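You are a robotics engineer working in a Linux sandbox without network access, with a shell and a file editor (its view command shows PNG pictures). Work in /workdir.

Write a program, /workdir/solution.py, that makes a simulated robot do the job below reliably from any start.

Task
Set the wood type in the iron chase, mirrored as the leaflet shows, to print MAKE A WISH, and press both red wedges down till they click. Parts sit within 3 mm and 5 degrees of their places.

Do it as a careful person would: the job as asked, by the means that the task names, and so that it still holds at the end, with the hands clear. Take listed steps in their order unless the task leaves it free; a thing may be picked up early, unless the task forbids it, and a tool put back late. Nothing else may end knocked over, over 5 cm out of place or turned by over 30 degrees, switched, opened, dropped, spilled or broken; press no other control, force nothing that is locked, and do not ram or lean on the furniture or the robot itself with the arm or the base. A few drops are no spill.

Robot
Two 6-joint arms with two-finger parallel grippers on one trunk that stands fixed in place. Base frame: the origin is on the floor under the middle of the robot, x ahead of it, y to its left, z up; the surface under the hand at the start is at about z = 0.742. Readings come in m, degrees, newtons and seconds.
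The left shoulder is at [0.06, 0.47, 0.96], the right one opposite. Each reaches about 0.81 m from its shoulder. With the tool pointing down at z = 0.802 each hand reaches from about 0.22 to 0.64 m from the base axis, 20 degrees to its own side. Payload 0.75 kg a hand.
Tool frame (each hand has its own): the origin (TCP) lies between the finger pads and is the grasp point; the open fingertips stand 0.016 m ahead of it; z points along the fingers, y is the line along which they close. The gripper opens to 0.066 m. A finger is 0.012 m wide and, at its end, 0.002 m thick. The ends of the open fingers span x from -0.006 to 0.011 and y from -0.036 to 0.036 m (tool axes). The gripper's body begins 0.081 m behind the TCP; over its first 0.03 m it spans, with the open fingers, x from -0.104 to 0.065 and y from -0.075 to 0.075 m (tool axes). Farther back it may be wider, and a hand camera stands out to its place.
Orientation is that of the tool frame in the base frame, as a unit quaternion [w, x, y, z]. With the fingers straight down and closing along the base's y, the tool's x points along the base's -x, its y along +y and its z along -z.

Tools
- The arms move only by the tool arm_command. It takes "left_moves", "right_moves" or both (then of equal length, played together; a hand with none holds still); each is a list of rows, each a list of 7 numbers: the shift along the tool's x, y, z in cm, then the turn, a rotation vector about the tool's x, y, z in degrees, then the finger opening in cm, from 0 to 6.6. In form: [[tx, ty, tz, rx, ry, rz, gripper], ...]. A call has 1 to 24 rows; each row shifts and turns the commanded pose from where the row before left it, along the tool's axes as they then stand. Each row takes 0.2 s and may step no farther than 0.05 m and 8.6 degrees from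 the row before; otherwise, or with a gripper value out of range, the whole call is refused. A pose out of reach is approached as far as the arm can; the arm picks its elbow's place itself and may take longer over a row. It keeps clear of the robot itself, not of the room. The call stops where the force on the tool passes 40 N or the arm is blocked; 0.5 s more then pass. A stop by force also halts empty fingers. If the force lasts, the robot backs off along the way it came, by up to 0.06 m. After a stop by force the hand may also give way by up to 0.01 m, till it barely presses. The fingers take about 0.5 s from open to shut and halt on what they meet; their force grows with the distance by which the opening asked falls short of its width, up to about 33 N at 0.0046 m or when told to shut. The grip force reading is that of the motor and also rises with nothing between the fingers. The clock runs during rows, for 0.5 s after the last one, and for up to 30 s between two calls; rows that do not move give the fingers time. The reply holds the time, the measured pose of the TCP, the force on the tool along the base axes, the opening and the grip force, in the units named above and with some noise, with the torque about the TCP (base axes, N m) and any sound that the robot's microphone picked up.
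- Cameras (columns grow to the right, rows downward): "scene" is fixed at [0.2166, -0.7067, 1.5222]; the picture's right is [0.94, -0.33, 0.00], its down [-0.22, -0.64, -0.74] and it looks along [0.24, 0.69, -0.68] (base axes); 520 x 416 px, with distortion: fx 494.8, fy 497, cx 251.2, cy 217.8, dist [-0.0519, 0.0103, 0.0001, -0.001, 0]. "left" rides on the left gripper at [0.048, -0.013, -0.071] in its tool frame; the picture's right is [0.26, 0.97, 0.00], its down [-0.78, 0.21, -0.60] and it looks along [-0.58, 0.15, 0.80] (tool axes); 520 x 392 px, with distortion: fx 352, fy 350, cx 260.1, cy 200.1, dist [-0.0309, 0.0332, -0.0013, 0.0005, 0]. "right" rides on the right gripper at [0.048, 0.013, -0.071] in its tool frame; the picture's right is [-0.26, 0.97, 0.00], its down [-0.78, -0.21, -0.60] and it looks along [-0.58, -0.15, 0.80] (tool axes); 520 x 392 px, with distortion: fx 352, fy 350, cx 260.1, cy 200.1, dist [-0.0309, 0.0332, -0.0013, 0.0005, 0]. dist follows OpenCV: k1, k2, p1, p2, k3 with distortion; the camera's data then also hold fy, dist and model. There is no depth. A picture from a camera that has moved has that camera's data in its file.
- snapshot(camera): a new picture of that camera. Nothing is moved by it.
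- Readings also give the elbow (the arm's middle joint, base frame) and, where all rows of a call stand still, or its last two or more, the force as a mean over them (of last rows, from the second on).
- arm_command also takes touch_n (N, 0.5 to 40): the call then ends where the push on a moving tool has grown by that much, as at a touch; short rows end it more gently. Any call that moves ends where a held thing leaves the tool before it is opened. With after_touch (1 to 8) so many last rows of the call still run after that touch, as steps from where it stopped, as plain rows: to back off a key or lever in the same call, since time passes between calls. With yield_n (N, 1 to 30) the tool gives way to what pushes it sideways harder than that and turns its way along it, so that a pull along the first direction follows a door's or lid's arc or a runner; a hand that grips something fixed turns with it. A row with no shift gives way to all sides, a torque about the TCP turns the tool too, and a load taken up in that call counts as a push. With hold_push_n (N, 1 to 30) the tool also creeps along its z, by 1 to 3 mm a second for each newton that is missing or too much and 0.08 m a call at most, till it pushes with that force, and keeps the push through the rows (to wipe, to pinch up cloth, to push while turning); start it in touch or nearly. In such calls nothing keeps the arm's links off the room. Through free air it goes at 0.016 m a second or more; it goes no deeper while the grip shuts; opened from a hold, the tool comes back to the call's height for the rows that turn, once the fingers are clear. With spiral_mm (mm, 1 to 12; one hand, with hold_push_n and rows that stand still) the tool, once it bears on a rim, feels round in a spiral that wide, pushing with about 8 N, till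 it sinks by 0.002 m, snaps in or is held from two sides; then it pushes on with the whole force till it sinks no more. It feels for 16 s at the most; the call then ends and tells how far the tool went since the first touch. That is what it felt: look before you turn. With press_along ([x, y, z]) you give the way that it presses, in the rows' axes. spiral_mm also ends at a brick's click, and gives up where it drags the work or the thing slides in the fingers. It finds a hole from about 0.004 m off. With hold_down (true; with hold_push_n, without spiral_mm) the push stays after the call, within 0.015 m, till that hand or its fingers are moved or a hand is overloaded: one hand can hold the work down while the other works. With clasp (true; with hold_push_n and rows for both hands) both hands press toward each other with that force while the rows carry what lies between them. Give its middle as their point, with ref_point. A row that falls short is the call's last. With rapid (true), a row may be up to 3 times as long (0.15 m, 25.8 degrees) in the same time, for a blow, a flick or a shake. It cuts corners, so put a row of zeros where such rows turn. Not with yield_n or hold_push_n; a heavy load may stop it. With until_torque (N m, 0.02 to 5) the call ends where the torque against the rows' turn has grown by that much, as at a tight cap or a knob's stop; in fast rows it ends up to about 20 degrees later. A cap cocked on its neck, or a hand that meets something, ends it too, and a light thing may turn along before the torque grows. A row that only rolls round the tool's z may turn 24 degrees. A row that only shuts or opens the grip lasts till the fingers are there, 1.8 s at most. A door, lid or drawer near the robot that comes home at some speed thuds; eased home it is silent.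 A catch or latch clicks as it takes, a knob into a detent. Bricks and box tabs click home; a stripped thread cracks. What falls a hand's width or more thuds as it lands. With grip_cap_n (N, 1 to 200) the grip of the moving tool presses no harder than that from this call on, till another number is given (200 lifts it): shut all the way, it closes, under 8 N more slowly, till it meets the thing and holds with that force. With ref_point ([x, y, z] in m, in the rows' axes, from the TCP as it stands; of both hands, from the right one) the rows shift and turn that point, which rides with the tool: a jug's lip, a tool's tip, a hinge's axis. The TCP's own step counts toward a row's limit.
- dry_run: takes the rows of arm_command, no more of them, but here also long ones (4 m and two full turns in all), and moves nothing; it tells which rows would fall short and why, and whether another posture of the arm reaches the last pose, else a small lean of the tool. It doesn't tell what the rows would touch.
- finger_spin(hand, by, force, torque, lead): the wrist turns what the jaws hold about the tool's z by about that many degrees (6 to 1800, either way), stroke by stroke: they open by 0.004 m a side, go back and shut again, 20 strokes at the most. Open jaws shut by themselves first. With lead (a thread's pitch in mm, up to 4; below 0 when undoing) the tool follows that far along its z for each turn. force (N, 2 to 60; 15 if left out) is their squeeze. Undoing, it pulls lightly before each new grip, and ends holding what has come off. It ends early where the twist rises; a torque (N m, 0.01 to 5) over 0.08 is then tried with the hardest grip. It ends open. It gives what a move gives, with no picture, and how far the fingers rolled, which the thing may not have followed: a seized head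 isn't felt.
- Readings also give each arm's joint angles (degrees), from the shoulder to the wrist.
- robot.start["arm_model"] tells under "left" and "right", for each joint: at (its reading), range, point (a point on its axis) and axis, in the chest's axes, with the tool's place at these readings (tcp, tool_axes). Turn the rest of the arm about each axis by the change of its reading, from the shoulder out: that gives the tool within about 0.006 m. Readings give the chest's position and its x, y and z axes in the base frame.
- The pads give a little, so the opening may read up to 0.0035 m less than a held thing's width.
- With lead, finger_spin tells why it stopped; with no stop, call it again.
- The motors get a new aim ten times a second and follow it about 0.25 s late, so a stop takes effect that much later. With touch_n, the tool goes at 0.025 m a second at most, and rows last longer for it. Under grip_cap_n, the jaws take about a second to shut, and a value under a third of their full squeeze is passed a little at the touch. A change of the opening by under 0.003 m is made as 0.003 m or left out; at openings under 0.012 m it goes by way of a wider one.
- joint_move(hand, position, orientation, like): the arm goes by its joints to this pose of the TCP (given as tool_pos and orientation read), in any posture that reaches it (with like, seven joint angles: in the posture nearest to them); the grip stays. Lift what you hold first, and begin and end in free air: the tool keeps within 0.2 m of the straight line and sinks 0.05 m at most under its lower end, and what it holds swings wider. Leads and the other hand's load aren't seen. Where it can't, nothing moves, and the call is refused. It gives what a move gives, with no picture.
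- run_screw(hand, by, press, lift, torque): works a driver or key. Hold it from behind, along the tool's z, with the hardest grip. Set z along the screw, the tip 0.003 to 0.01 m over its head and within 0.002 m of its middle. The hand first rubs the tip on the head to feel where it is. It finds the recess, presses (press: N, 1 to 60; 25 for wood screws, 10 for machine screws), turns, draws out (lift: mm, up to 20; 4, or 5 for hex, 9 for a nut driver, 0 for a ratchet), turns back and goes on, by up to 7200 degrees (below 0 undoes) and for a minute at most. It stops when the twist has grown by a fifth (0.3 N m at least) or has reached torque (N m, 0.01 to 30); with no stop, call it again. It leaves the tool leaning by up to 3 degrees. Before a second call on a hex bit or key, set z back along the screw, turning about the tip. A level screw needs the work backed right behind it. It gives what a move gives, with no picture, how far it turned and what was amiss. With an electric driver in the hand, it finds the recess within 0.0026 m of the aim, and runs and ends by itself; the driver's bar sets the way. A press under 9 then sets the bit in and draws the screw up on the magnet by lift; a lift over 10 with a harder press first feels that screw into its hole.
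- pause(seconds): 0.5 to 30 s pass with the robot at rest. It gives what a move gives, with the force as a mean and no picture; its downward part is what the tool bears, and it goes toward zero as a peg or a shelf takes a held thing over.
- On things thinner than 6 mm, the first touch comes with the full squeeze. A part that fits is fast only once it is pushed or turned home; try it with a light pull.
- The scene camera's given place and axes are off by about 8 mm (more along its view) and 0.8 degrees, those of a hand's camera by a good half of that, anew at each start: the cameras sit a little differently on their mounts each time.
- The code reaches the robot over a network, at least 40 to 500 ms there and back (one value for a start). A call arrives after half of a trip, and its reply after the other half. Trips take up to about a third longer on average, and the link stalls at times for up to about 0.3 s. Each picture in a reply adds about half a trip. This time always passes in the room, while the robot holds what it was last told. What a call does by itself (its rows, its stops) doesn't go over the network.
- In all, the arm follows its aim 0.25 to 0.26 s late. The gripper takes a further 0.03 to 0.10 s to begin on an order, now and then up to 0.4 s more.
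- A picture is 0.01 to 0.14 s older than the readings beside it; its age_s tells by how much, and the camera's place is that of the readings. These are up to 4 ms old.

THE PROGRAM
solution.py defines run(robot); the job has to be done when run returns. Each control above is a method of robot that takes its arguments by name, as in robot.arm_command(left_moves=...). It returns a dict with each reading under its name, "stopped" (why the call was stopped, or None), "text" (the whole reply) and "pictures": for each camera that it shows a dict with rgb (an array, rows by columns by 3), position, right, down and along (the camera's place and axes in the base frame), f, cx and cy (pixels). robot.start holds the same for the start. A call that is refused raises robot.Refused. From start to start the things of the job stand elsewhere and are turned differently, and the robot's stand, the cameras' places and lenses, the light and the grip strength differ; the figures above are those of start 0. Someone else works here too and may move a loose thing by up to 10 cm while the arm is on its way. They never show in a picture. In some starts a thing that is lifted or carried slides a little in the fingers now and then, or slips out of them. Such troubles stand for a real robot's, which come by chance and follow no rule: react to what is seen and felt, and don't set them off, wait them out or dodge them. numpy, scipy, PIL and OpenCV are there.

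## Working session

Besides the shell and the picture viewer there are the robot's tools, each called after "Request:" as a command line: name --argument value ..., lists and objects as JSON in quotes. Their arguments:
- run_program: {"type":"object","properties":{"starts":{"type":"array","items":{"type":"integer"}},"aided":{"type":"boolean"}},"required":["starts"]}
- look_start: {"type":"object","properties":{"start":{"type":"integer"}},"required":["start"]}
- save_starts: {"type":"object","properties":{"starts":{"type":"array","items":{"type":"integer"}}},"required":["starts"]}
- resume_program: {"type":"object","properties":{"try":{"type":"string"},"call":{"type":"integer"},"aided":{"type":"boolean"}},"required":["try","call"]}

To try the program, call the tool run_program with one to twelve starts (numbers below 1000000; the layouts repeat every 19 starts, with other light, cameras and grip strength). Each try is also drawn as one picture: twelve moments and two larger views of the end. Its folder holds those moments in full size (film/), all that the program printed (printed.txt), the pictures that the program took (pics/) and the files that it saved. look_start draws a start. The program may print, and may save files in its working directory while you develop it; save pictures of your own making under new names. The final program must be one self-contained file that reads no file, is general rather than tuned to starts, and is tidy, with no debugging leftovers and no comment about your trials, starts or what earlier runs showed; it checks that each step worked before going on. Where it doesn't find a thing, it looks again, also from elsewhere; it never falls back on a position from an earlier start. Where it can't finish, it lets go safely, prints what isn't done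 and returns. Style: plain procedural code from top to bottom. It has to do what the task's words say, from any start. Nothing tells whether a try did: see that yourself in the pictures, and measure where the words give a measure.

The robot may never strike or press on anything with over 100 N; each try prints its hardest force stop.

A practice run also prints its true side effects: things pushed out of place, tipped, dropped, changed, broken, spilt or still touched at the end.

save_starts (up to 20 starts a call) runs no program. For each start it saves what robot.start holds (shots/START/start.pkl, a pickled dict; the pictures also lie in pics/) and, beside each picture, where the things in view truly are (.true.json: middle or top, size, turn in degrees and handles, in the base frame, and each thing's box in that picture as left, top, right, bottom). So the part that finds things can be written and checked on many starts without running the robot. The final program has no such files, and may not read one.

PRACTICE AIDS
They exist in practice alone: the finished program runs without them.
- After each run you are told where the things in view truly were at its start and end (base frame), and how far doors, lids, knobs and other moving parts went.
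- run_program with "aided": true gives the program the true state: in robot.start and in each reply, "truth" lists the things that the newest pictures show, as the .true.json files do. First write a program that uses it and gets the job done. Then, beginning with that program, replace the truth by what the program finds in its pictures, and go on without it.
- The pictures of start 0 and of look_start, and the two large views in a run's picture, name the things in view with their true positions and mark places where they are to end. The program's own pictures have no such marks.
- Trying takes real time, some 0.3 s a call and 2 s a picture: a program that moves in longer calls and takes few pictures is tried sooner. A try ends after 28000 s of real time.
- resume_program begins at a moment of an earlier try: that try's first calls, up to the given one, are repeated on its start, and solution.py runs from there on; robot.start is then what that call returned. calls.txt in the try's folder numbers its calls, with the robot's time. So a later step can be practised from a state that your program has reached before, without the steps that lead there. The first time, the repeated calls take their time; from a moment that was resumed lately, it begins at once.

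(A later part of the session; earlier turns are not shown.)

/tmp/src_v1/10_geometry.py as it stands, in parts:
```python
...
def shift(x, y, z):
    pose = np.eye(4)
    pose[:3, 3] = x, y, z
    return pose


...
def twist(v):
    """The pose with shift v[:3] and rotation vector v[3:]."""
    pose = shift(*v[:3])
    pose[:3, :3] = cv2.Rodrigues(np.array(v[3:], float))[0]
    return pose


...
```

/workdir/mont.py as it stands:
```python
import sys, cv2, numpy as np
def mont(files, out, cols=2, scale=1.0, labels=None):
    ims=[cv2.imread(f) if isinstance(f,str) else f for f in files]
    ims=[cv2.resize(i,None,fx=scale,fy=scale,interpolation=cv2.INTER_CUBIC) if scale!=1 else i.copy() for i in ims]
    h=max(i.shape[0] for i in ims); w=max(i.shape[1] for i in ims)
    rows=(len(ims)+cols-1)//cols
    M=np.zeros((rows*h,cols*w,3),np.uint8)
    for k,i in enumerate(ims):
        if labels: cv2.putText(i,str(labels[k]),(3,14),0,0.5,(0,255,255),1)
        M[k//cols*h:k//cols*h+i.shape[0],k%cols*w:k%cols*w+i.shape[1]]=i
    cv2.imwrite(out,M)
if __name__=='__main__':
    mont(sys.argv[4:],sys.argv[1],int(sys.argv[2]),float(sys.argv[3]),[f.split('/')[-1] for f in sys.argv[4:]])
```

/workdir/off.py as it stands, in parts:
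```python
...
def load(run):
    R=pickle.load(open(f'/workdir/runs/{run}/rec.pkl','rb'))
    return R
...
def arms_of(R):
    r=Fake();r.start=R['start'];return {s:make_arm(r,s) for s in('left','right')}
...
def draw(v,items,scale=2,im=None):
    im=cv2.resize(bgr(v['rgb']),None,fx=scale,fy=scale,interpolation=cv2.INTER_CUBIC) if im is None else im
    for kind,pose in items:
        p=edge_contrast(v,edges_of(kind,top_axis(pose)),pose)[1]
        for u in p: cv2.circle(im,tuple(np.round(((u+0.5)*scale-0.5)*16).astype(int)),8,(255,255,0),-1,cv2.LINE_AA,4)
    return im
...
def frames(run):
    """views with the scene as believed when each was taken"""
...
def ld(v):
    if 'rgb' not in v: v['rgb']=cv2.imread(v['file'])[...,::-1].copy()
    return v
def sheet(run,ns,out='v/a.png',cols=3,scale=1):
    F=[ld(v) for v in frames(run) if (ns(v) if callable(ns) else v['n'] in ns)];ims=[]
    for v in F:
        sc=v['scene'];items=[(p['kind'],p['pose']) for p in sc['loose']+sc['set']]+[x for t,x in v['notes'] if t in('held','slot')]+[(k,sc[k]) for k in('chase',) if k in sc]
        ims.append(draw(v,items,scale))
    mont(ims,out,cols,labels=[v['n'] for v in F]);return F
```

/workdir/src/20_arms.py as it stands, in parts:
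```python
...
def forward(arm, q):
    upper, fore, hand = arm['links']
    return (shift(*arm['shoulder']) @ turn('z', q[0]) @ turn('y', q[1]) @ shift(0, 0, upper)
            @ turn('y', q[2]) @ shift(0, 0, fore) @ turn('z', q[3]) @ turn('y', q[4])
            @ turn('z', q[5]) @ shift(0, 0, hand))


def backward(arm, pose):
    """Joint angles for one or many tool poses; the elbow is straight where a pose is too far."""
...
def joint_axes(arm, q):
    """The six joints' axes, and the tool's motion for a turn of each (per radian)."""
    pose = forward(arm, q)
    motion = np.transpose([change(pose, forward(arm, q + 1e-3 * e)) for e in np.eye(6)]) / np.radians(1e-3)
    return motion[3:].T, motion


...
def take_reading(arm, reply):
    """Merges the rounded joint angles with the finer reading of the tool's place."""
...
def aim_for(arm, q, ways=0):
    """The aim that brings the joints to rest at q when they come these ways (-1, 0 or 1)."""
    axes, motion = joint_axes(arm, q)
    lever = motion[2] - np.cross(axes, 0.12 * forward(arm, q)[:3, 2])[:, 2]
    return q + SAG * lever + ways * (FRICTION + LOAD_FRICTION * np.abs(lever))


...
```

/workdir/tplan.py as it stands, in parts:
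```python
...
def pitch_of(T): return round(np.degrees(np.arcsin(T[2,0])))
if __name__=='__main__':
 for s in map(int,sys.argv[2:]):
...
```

```bash
cd /workdir && cat > stat.sh <<'E'
#!/bin/bash
# compact digest of the insertions
for d in "$@"; do echo == $d; grep -E "TROUBLE|missing|unclear|no longer|>>|squares|Traceback|Error" $d/log.txt | cut -c1-130 | head -${N:-14}; done
E
chmod +x stat.sh; for s in 0 5 9; do awk '/STEP wedge|taper/{f=1} !f' runs/008_start$s/log.txt > /tmp/l$s.txt; echo == $s;  grep -E "TROUBLE|missing|unclear|no longer|>>|squares" /tmp/l$s.txt | cut -c1-130| head -20; done; grep -hE "down|slid|in slot|  chase" /tmp/l0.txt | cut -c1-110 | sed -E 's/([0-9]\.[0-9]{2})[0-9]+/\1/g' | paste - - - - | sed -E 's/\[[0-9]+\] +//g; s/ +/ /g' | head -14
```

```text
== 0
[54] squares [0.59, 0.3, 0.27, 0.22, 0.07, 0.08, 0.23, 0.06, 0.1]
[206]   load unclear 0.0 0.35185185185185186
[350] no longer clear
[362]   load unclear 0.1502241335846188 0.17708333333333334
[453] TROUBLE the part does not go into the channel
[520] missing ['wedge']
[520] missing ['wedge']
[532]   load unclear 0.09977790298206464 0.5363636363636364
[593] missing []
== 5
[54] squares [0.52, 0.26, 0.23, 0.23, 0.06, 0.08, 0.26, 0.07, 0.07]
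== 9
[54] squares [0.54, 0.28, 0.27, 0.21, 0.05, 0.07, 0.22, 0.07, 0.08]
[99]   load unclear 0.13721039190597364 0.6666666666666666
[118] missing []
[247] TROUBLE the fingers met something on their way down
[260] missing ['wedge']
[260] missing ['wedge']
[287] TROUBLE the fingers met something on their way down
[300] missing ['wedge']
[300] missing ['wedge']
[331]   load unclear 0.08728523670008989 0.3020833333333333
chase (0.51, 0.39) [-0.4 0.2 -0. ]	down [ 0.3 -2. 3.9] [-0.5 -0.4 0.2] spare 2.19	slid [ 0.4 -0.2 1.8]	in slot M [0.8 0.8 0.8] [ 0.5 0. 0.8 0.3 0.1 -0.1]
chase (0.47, 0.36) [-0.4 -0.5 0.1]	down [ 1.1 -1.4 11.4] [-0.3 -0.5 -0.4] spare 1.01	chase (0.24, 0.19) [-0.2 0.1 0. ]	down [ 1. -0.8 11. ] [-0.4 -0.4 -0.3] spare 1.06
chase (0.24, 0.19) [ 0. -0. 0.1]	down [ 0.4 -0.4 1.6] [-0.1 -0.2 -0.1] spare 1.02	slid [ 0.4 -0.6 1.3]	in slot A [0.8 0.8 0.8] [ 0.5 -0.1 0.8 -0.3 0.1 0.1]
chase (0.41, 0.33) [-0.3 -0.1 0.1]	down [-0.4 0.6 2. ] [-0.1 -0.3 -0.1] spare 3.03	slid [ 0.2 -0.2 1.7]	in slot K [0.7 0.7 0.7] [0.4 0.2 0.3 0.2 0.1 0.2]
chase (0.39, 0.33) [-0.4 0. 0.1]	down [-0.3 -0.1 2.2] [-0.2 -0.2 0.1] spare 2.45	slid [-0.6 -0.8 1.5]	in slot E [0.8 0.8 0.8] [-0.5 0.1 0.3 0.1 -0.1 0.3]
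chase (0.39, 0.31) [-0.2 0. 0.1]	down [-0.3 1.1 -0.8] [ 0.1 -0.3 0.2] spare 0	slid [-0.1 4. -1.3]	in slot spacer [0.9 0.9 0.9] [ 0.1 0.2 1.7 -0.5 -0.1 0.8]
chase (0.29, 0.29) [-0.1 0.1 0.1]	down [-0.1 0.4 5.6] [-0. -0.2 0.1] spare 6.24	slid [ 0. -1. 5.7]	in slot A [0.8 0.8 0.8] [ 0.2 0. 0.3 -0.2 0.2 -0.7]
chase (0.60, 0.73) [-0.4 0.2 0. ]	down [-0.3 -0.7 5.3] [-0.1 -0. 0.2] spare 5.76	slid [ 0.2 -0.1 4.5]	in slot star [0.8 0.8 0.8] [-0.1 -0.2 1.6 -0.3 -0.2 -0.1]
chase (0.59, 0.62) [-0.5 -0.1 -0.1]	down [-0.4 0.5 5. ] [-0.1 -0.2 0.2] spare 5.60	slid [-0.3 -0.5 4.4]	in slot W [0.7 0.8 0.7] [-0.3 0.4 0.4 0.2 -0. -0.1]
chase (0.66, 0.54) [-0.3 0.3 -0.1]	down [ 0.2 -0.5 2.9] [-0. -0.2 -0. ] spare 3.46	slid [ 0.1 -0.1 2.5]	in slot I [0.8 0.8 0.8] [-0.2 0.3 0.5 -0.5 -0. 0.2]
chase (0.51, 0.47) [-0.4 0.1 -0.1]	down [ 0.1 -1.1 2.9] [-0.3 -0.3 0.1] spare 3.87	slid [0.3 1.8 2.5]	in slot S [0.8 0.8 0.8] [ 0.5 1.6 1.6 0.1 -0.1 0.3]
chase (0.40, 0.36) [-0.1 0.1 -0.1]	down [ 0.6 -1.7 10.8] [-0.2 -0.6 0.3] spare 5.80	chase (0.42, 0.33) [-0.5 0.3 -0.2]	down [ 0.3 -1.1 10.7] [-0.1 -0.5 0.1] spare 5.81
chase (0.40, 0.31) [-0.6 0.2 -0.2]	down [ 0.3 -1.6 10.3] [-0.2 -0.4 0.2] spare 5.72	chase (0.39, 0.30) [-0.3 0.2 -0.1]	down [ 1. -1.3 10.7] [-0.3 -0.6 0.3] spare 5.55
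chase (0.40, 0.30) [-0.6 0.3 -0.2]	down [ 0.3 -0.6 10.6] [-0.2 -0.5 0.1] spare 5.78	chase (0.37, 0.37) [-0.1 0.1 -0.1]	down [ 0.5 -1.7 10.3] [-0.2 -0.6 0.1] spare 4.00
```

```bash
cd /workdir && python3 - <<'E'
exec(open('/workdir/off.py').read())
F=sheet('008_start0',lambda v:v['n'] in(206,362,532) or 420<v['n']<456)
print([v['n'] for v in F])
E
sed -n '/^\[41[0-9]\]/,/^\[456\]/p' runs/008_start0/log.txt | grep -E "STEP|load|settle|down" | cut -c1-120 | head -30
```

```text
[206, 362, 422, 432, 438, 442, 446, 450, 532]
[410]   load 0.55 0.53 (6, 6, 15) [ 0.1  0.1 -0.6 -0.2 -0.  -0.3]
[411]     settle [ 1.7 -0.9  2.1] [ 0.1  0.2 -0.1]
[412]     settle [ 1.5 -0.7  1.9] [-0.1 -0.1 -0.1]
[413]     settle [ 1.3 -0.6  1.6] [-0.1 -0.  -0.1]
[415]   down [ 0.1 -1.1  2.9] [-0.3 -0.3  0.1] spare 3.876202153059949
[419] STEP H left final 0.8 0 [374.9  -5.5 762.7] -> [431.4 209.2 756.5]
[423]     settle [0.7 1.3 1.3] [ 0.2  0.4 -0.3]
[424]     settle [1.4 0.4 2.7] [-0.1  0.2 -0.2]
[425]     settle [1.4 0.7 0.8] [-0.1  0.1 -0.1]
[432]   load 0.7 0.55 (0, 0, 0) [ 0.3  0.2 -0.2  0.2 -0.7 -0.4]
[433]     settle [ 2.3 -0.5  1.8] [-0.2  0.3  0.1]
[434]     settle [1.3 0.3 1.4] [-0.3  0.1  0.1]
[435]     settle [0.1 1.1 0.6] [0.1 0.4 0.2]
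[436]   down [ 0.6 -1.7 10.8] [-0.2 -0.6  0.3] spare 5.805470461405893
[438]   load 0.68 0.54 (0, 0, 0) [ 0.   0.1 -0.  -0.  -0.  -0. ]
[439]     settle [ 0.3  0.8 -0. ] [ 0.1  0.4 -0. ]
[440]   down [ 0.3 -1.1 10.7] [-0.1 -0.5  0.1] spare 5.819991086552401
[442]   load 0.73 0.55 (0, 0, 0) [-0.2  0.   0.1 -0.  -0.5 -0.2]
[443]     settle [-0.2  1.2 -0.3] [-0.   0.4 -0. ]
[444]   down [ 0.3 -1.6 10.3] [-0.2 -0.4  0.2] spare 5.720832309835555
[446]   load 0.74 0.56 (0, 0, 0) [-0.2  0.   0.2  0.1 -0.6 -0. ]
[447]     settle [0.1 0.8 0.3] [ 0.   0.2 -0. ]
[448]   down [ 1.  -1.3 10.7] [-0.3 -0.6  0.3] spare 5.559233339586633
[450]   load 0.75 0.56 (0, 0, 0) [ 0.1 -0.  -0.2 -0.  -0.  -0.1]
[451]     settle [-0.2  0.4 -0.4] [0.2 0.4 0. ]
[452]   down [ 0.3 -0.6 10.6] [-0.2 -0.5  0.1] spare 5.783196354889775
[457]   load 0.54 0.68 (6, 6, 15) [ -1.5  -0.3  -0.2  -0.6 -10.6   0.1]
[460] STEP H left final 0.4 0 [350.1 172.6 752.5] -> [431.4 209.2 756.5]
[464]     settle [ 1.4 -0.5  2.6] [ 0.1  0.  -0.3]
[465]     settle [ 1.3 -1.4  2.5] [-0.2  0.   0. ]
```

View /workdir/v/a.png

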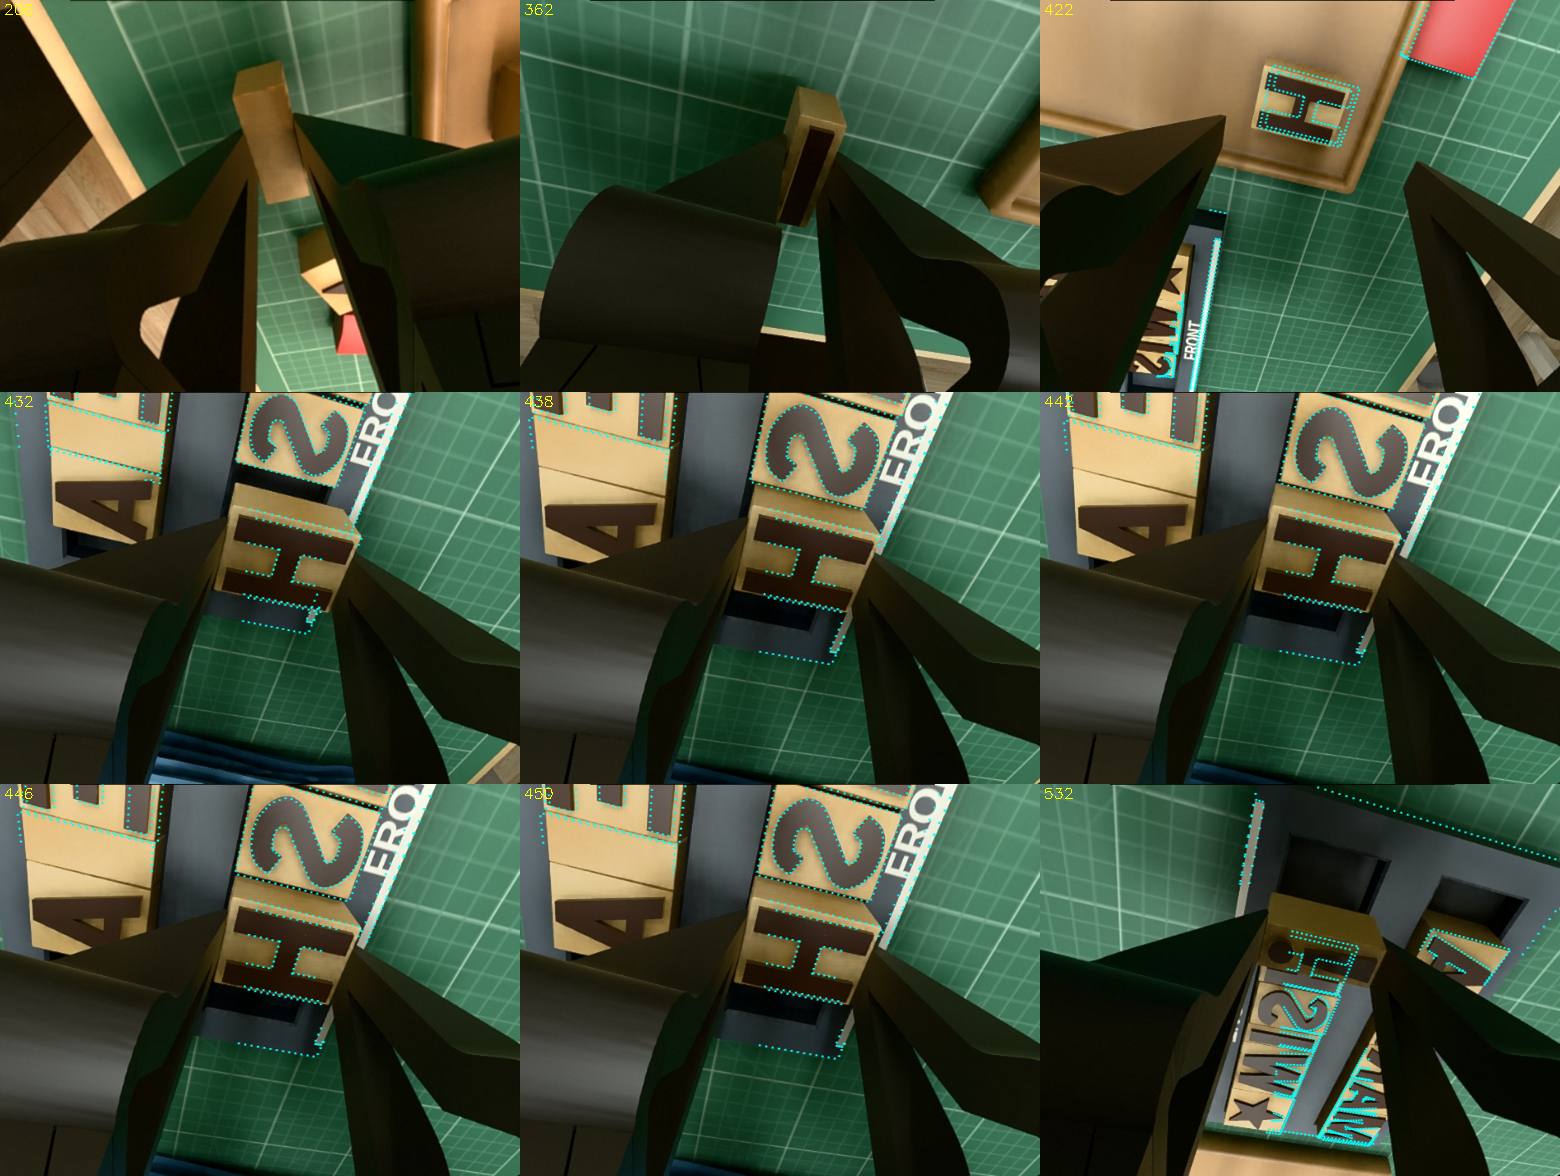

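```bash
cd /workdir && cat > t7.py <<'E'
import re,sys,numpy as np,collections
np.set_printoptions(precision=1,suppress=True,linewidth=170)
for run in sys.argv[1:]:
    D=collections.defaultdict(list);side=None;k=0;prev=None
    for l in open(f'runs/{run}/log.txt'):
        if 'out of reach' in l: break
        m=re.search(r'STEP \S+ (\w+)',l)
        if m: side=m[1]
        m=re.match(r'\[\d+\]\s+(settle|at grasp|put|down)\s*\[([^\]]*)\]',l)
        if m:
            v=np.array(m[2].split(),float);k=k+1 if m[1]==prev=='settle' else 0
            D[side,m[1],k].append(v);prev=m[1]
        else: prev=None
    for key in sorted(D):
        if key[1]!='down': print(run[4:],*key,len(D[key]),np.mean(D[key],0),np.std(D[key],0))
E
python3 t7.py 008_start0 008_start5 008_start9;  grep -B9 -A1 "fingers met" runs/008_start9/log.txt | cut -c1-120
```

```text
start0 left at grasp 0 15 [-0.8  0.2 -1.7] [0.7 0.6 1. ]
start0 left put 0 3 [0.2 0.4 1.6] [0.6 1.6 1.8]
start0 left settle 0 35 [0.8 0.1 1.1] [1.  0.9 1.3]
start0 left settle 1 23 [0.9 0.  1.2] [0.9 0.7 0.9]
start0 left settle 2 17 [1.  0.1 1.3] [0.9 0.7 0.5]
start0 right at grasp 0 9 [0.9 0.  0.9] [0.7 0.7 0.6]
start0 right put 0 9 [1.5 1.3 1.2] [0.7 1.1 1.3]
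start0 right settle 0 9 [-0.6  0.1 -0.9] [0.7 0.8 0.4]
start0 right settle 1 3 [-0.7  0.1  0.1] [0.2 0.7 0.8]
start5 left at grasp 0 13 [-0.3 -0.2  1.2] [0.6 0.7 0.7]
start5 left put 0 1 [-0.4 -1.2  0.7] [0. 0. 0.]
start5 left settle 0 28 [ 0.5  0.4 -1.4] [0.6 0.6 0.7]
start5 left settle 1 16 [ 0.2  0.5 -0.5] [0.4 0.5 0.8]
start5 left settle 2 5 [ 0.6  0.6 -0.4] [0.8 0.1 0.9]
start5 right at grasp 0 10 [-0.6  0.5 -0.8] [1.  0.8 1.4]
start5 right put 0 10 [0.4 1.5 0.6] [0.6 0.8 0.7]
start5 right settle 0 10 [ 0.5 -0.6  1.1] [0.7 0.5 1.4]
start5 right settle 1 4 [ 0.6 -1.3  1.3] [0.7 0.7 1.2]
start5 right settle 2 3 [ 1.1 -1.2  1.8] [0.3 0.3 0.9]
start9 left at grasp 0 15 [-0.4  0.3 -1.3] [0.9 1.1 2. ]
start9 left settle 0 29 [-0.3  1.   0.3] [0.9 1.  1. ]
start9 left settle 1 19 [-0.2  0.6  0.5] [0.7 1.  0.9]
start9 left settle 2 9 [-0.5  0.9  0.1] [0.7 0.8 0.9]
start9 right at grasp 0 9 [-0.2 -0.3 -0.9] [0.9 1.  1.8]
start9 right put 0 9 [1.4 0.8 0.5] [1.  0.6 1. ]
start9 right settle 0 9 [-0.5 -0.7 -0.3] [0.8 1.  1.2]
start9 right settle 1 4 [-0.7 -0.8  0.4] [0.4 0.6 1.1]
start9 right settle 2 2 [-0.3 -0.6  0.5] [0.6 0.5 0. ]
[237]   down [0.8 0.2 0.9] [0.1 0.2 0.2] spare 1.2133591938299215
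[238]   slid [ 0.4 -1.1  1.1]
[241]   in slot A [0.8 0.8 0.8] [ 0.4 -0.1  0.5  0.   0.1  0.2]
[241] STEP star left final 2.4 0 [ 375.3 -141.8  763.2] -> [431.3 155.8 756.5]
[244]     again star 0.72 1.0 [-0.8  0.5  0.1]
[244]     again I 0.76 1.0 [-0.4  1.  -0.2]
[245]     settle [-1.1  1.5 -0.6] [0.1 0.5 0.3]
[246]     settle [-0.2  0.8  0.1] [-0.  -0.1 -0.2]
[247]   at grasp [-1.2  1.5 -5.8]
[247] TROUBLE the fingers met something on their way down
[260]     again ! 0.65 0.95 [-0.1  0.9 -0.1]
--
[277]   down [-0.  -0.3  5. ] [ 0.1 -0.1  0.1] spare 5.0408474929891645
[278]   slid [0.9 0.1 3.4]
[281]   in slot star [0.8 0.8 0.8] [ 0.7  0.3  1.1  0.3 -0.1 -0.2]
[281] STEP W left final 1.8 0 [448.9 -66.  762.4] -> [431.3 192.3 756.5]
[284]     again ! 0.78 0.88 [-0.2 -0.2  0.2]
[284]     again W 0.71 1.0 [-0.4  0.2 -0.8]
[285]     settle [0.1 2.  0.5] [ 0.3  0.1 -0.2]
[286]     settle [ 0.2  0.7 -0.2] [-0.1 -0.1 -0.1]
[287]   at grasp [-2.1  1.6 -5.1]
[287] TROUBLE the fingers met something on their way down
[300]     again S 0.58 1.94 [0.8 0.1 0. ]
```

```bash
cd /workdir && cat > t8.py <<'E'
exec(open('off.py').read())
def moves(run):
    R=load(run);A=arms_of(R);out=[];L=open(f'runs/{run}/log.txt').read()
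    import re
    tags={int(n):t for n,t in re.findall(r'\[(\d+)\]\s+(settle|at grasp|put|down|slid)',L)}
    ways={s:np.zeros(6) for s in A}
    for n,(name,k,r) in enumerate(R['calls'],1):
        if 'out of reach' in r['text'] or 'hold_push_n' in k: break
        if name=='joint_move':
            a=A[k['hand']];w,x,y,z=k['orientation'];a['aim']=shift(*k['position']);a['aim'][:3,:3]=Rotation.from_quat([x,y,z,w]).as_matrix();take_reading(a,r)
        if name!='arm_command': continue
        s='left' if 'left_moves' in k else 'right';a=A[s];q0=a['q'];qs=[backward(a,a['aim'])]
        for w in k[s+'_moves']:
            a['aim']=a['aim']@twist(np.r_[np.array(w[:3])/100,np.radians(w[3:6])]);qs.append(backward(a,a['aim']))
        take_reading(a,r);q=a['q'];axes,J=joint_axes(a,q);lever=J[2]-np.cross(axes,0.12*forward(a,q)[:3,2])[:,2]
        still=np.abs(k[s+'_moves'][-1][:6]).sum()==0
        if still and np.abs(qs[-1]-qs[0]).max()>1e-6: out.append(dict(n=n,s=s,aim=qs[-1],q=q,dq=q-q0,J=J,lever=lever,tag=tags.get(n),last=qs[-1]-qs[max(0,len(qs)-5)],rows=len(qs)))
    return out
if __name__=='__main__':
  import matplotlib
E
cat > t9.py <<'E'
src=open('t8.py').read();exec(src[:src.index("if __name__")])
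for run in('008_start0','008_start5','008_start9'):
  M=moves(run)
  for s in('left','right'):
    D=[m for m in M if m['s']==s and m['tag'] not in('put','down','slid')];out=[]
    for j in range(6):
        E=[m for m in D if abs(m['dq'][j])>0.5 and abs(m['last'][j])>0.2 and m['last'][j]*m['dq'][j]>0]
        y=np.array([m['aim'][j]-m['q'][j] for m in E]);w=np.sign([m['dq'][j] for m in E]);l=np.array([m['lever'][j] for m in E])
        X=np.c_[l,w*np.abs(l)] if j in(1,2) else np.c_[l,w] if j==4 else np.c_[np.ones(len(w)),w]
        c=np.linalg.lstsq(X,y,rcond=None)[0];out.append(f"{c[0]:.2f},{c[1]:.2f}({(y-X@c).std():.2f})")
    print(run,s,len(D),*out)
E
python3 t9.py
```

```text
Traceback (most recent call last):
  File "/workdir/t9.py", line 3, in <module>
    M=moves(run)
  File "<string>", line 12, in moves
  File "/workdir/src/20_arms.py", line 25, in backward
    wrist = pose[..., :3, 3] - hand * pose[..., :3, 2] - arm['shoulder']
            ~~~~^^^^^^^^^^^^
TypeError: 'NoneType' object is not subscriptable
```

```bash
cd /workdir && sed -i "s/        s='left' if 'left_moves' in k else 'right';a=A\[s\];q0=a\['q'\];qs=/        s='left' if 'left_moves' in k else 'right';a=A[s]\n        if a['aim'] is None: continue\n        q0=a['q'];qs=/" t8.py && python3 t9.py
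```

```text
008_start0 left 196 0.18,0.11(0.18) 2.06,1.52(0.27) 3.51,1.43(0.47) -0.15,0.12(0.21) -4.49,0.17(0.32) 0.24,0.23(0.34)
008_start0 right 98 -0.13,0.21(0.21) 2.38,1.68(0.23) 1.01,1.32(0.34) 0.31,0.19(0.27) 4.88,0.13(0.24) -0.34,0.17(0.34)
008_start5 left 177 0.14,0.08(0.16) 1.99,1.58(0.20) 1.28,1.03(0.33) 0.06,0.18(0.20) 3.97,0.15(0.26) -0.05,0.15(0.23)
008_start5 right 132 -0.03,0.07(0.13) 2.40,1.66(0.22) 2.19,1.26(0.37) 0.03,0.20(0.17) 5.09,0.13(0.28) 0.07,0.18(0.27)
008_start9 left 143 0.10,0.11(0.18) 2.75,1.70(0.26) 0.41,0.55(0.50) -0.07,0.14(0.27) 12.67,0.09(0.30) 0.09,0.20(0.31)
008_start9 right 87 -0.10,0.20(0.26) 2.57,1.51(0.25) 0.69,0.87(0.35) 0.12,0.20(0.25) 4.71,0.17(0.30) -0.13,0.22(0.34)
```

```bash
cd /workdir && cat > t9.py <<'E'
src=open('t8.py').read();exec(src[:src.index("if __name__")])
for run in('008_start0','008_start5','008_start9'):
  M=moves(run);A=arms_of(load(run))
  for s in('left','right'):
    D=[m for m in M if m['s']==s and m['tag'] not in('put','down','slid')];a=A[s];E=[];P=[]
    for m in D:
        w=np.where(np.abs(m['dq'])>0.3,np.sign(m['dq']),0);w=np.where(np.abs(m['last'])>0.3,np.sign(m['last']),w)
        e=m['J']@np.radians(m['aim']-aim_for(a,m['q'],w));E.append(e[:3]*1000);P.append(forward(a,m['q'])[:3,3])
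    E=np.array(E);P=np.array(P);mu=E.mean(0);Z=E-mu
    out=[]
    for g in(0.05,0.1,0.2,0.4):
        b=np.zeros(3);r=[]
        for e in E: r.append(e-b);b=b+g*np.clip(e-b,-3,3)
        out.append(np.sqrt((np.array(r)[15:]**2).mean(0)))
    print(run[4:],s,'mean',mu,'sd',Z.std(0),'ac',[(Z[k:]*Z[:-k]).mean().round(2) for k in(1,2,4,10)],*out)
E
python3 t9.py | sed 's/np.float64//g'
```

```text
start0 left mean [ 1.53 -0.02  0.86] sd [1.38 1.12 3.19] ac [(1.51), (0.51), (0.56), (0.38)] [1.19 1.15 3.26] [1.16 1.15 3.24] [1.16 1.16 3.23] [1.21 1.17 3.23]
start0 right mean [-0.37 -0.19 -0.57] sd [1.41 1.16 1.4 ] ac [(0.26), (0.23), (0.09), (0.07)] [1.53 1.14 1.43] [1.53 1.12 1.4 ] [1.56 1.12 1.39] [1.64 1.15 1.42]
start5 left mean [ 0.66  0.99 -2.29] sd [1.32 1.16 2.51] ac [(0.56), (0.6), (-0.09), (0.32)] [1.18 1.1  2.67] [1.16 1.09 2.63] [1.17 1.1  2.62] [1.23 1.13 2.65]
start5 right mean [ 0.57 -0.23  1.46] sd [1.17 1.26 2.1 ] ac [(0.92), (0.54), (0.48), (0.44)] [1.17 1.2  2.09] [1.14 1.15 2.05] [1.13 1.14 2.02] [1.15 1.17 2.02]
start9 left mean [-0.35  1.12  0.49] sd [1.3  1.3  2.21] ac [(0.72), (0.29), (0.19), (0.18)] [1.3  1.18 2.33] [1.31 1.15 2.33] [1.32 1.16 2.32] [1.36 1.2  2.35]
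start9 right mean [-0.35 -0.41  0.27] sd [1.33 1.2  1.76] ac [(0.11), (-0.1), (-0.01), (0.03)] [1.38 1.17 1.83] [1.38 1.17 1.84] [1.4  1.2  1.87] [1.46 1.27 1.94]
```

```bash
cd /workdir && python3 - <<'E'
exec(open('/workdir/off.py').read())
ims=[]
for run,ns in(('008_start5',(501,)),('008_start9',(442,462,484,492,574))):
  for v in frames(run):
    if v['n'] in ns:
        ld(v);it=[x for t,x in v['notes'] if t in('held','slot')];im=draw(v,it,1)
        ims.append(im)
        w=[t for t in v['truth'] if 'wedge' in t['name']];print(v['n'],it[0][1][:3,3]*1000+[14,15,0],np.degrees(np.arccos(it[0][1][2,2])).round(1),[(t['centre'],t['tilt']) for t in w])
mont(ims,'v/a.png',3)
E
```

```text
501 [355.4   45.74 767.21] 12.8 [([0.353, 0.103, 0.757], 0), ([0.352, 0.044, 0.768], 1)]
442 [406.29 -83.81 773.57] 73.2 [([0.406, -0.084, 0.774], 90), ([0.401, -0.25, 0.75], 90)]
462 [404.68  37.23 780.49] 0.7 [([0.405, 0.034, 0.78], 1), ([0.401, -0.25, 0.75], 90)]
484 [503.06 306.47 798.16] 0.2 [([0.503, 0.307, 0.798], 0), ([0.401, -0.25, 0.75], 90)]
492 [502.96 310.79 763.92] 8.3 [([0.503, 0.309, 0.762], 0), ([0.401, -0.25, 0.75], 90)]
574 [303.79 -85.51 762.29] 87.8 [([0.503, 0.309, 0.761], 0), ([0.305, -0.085, 0.764], 90)]
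```

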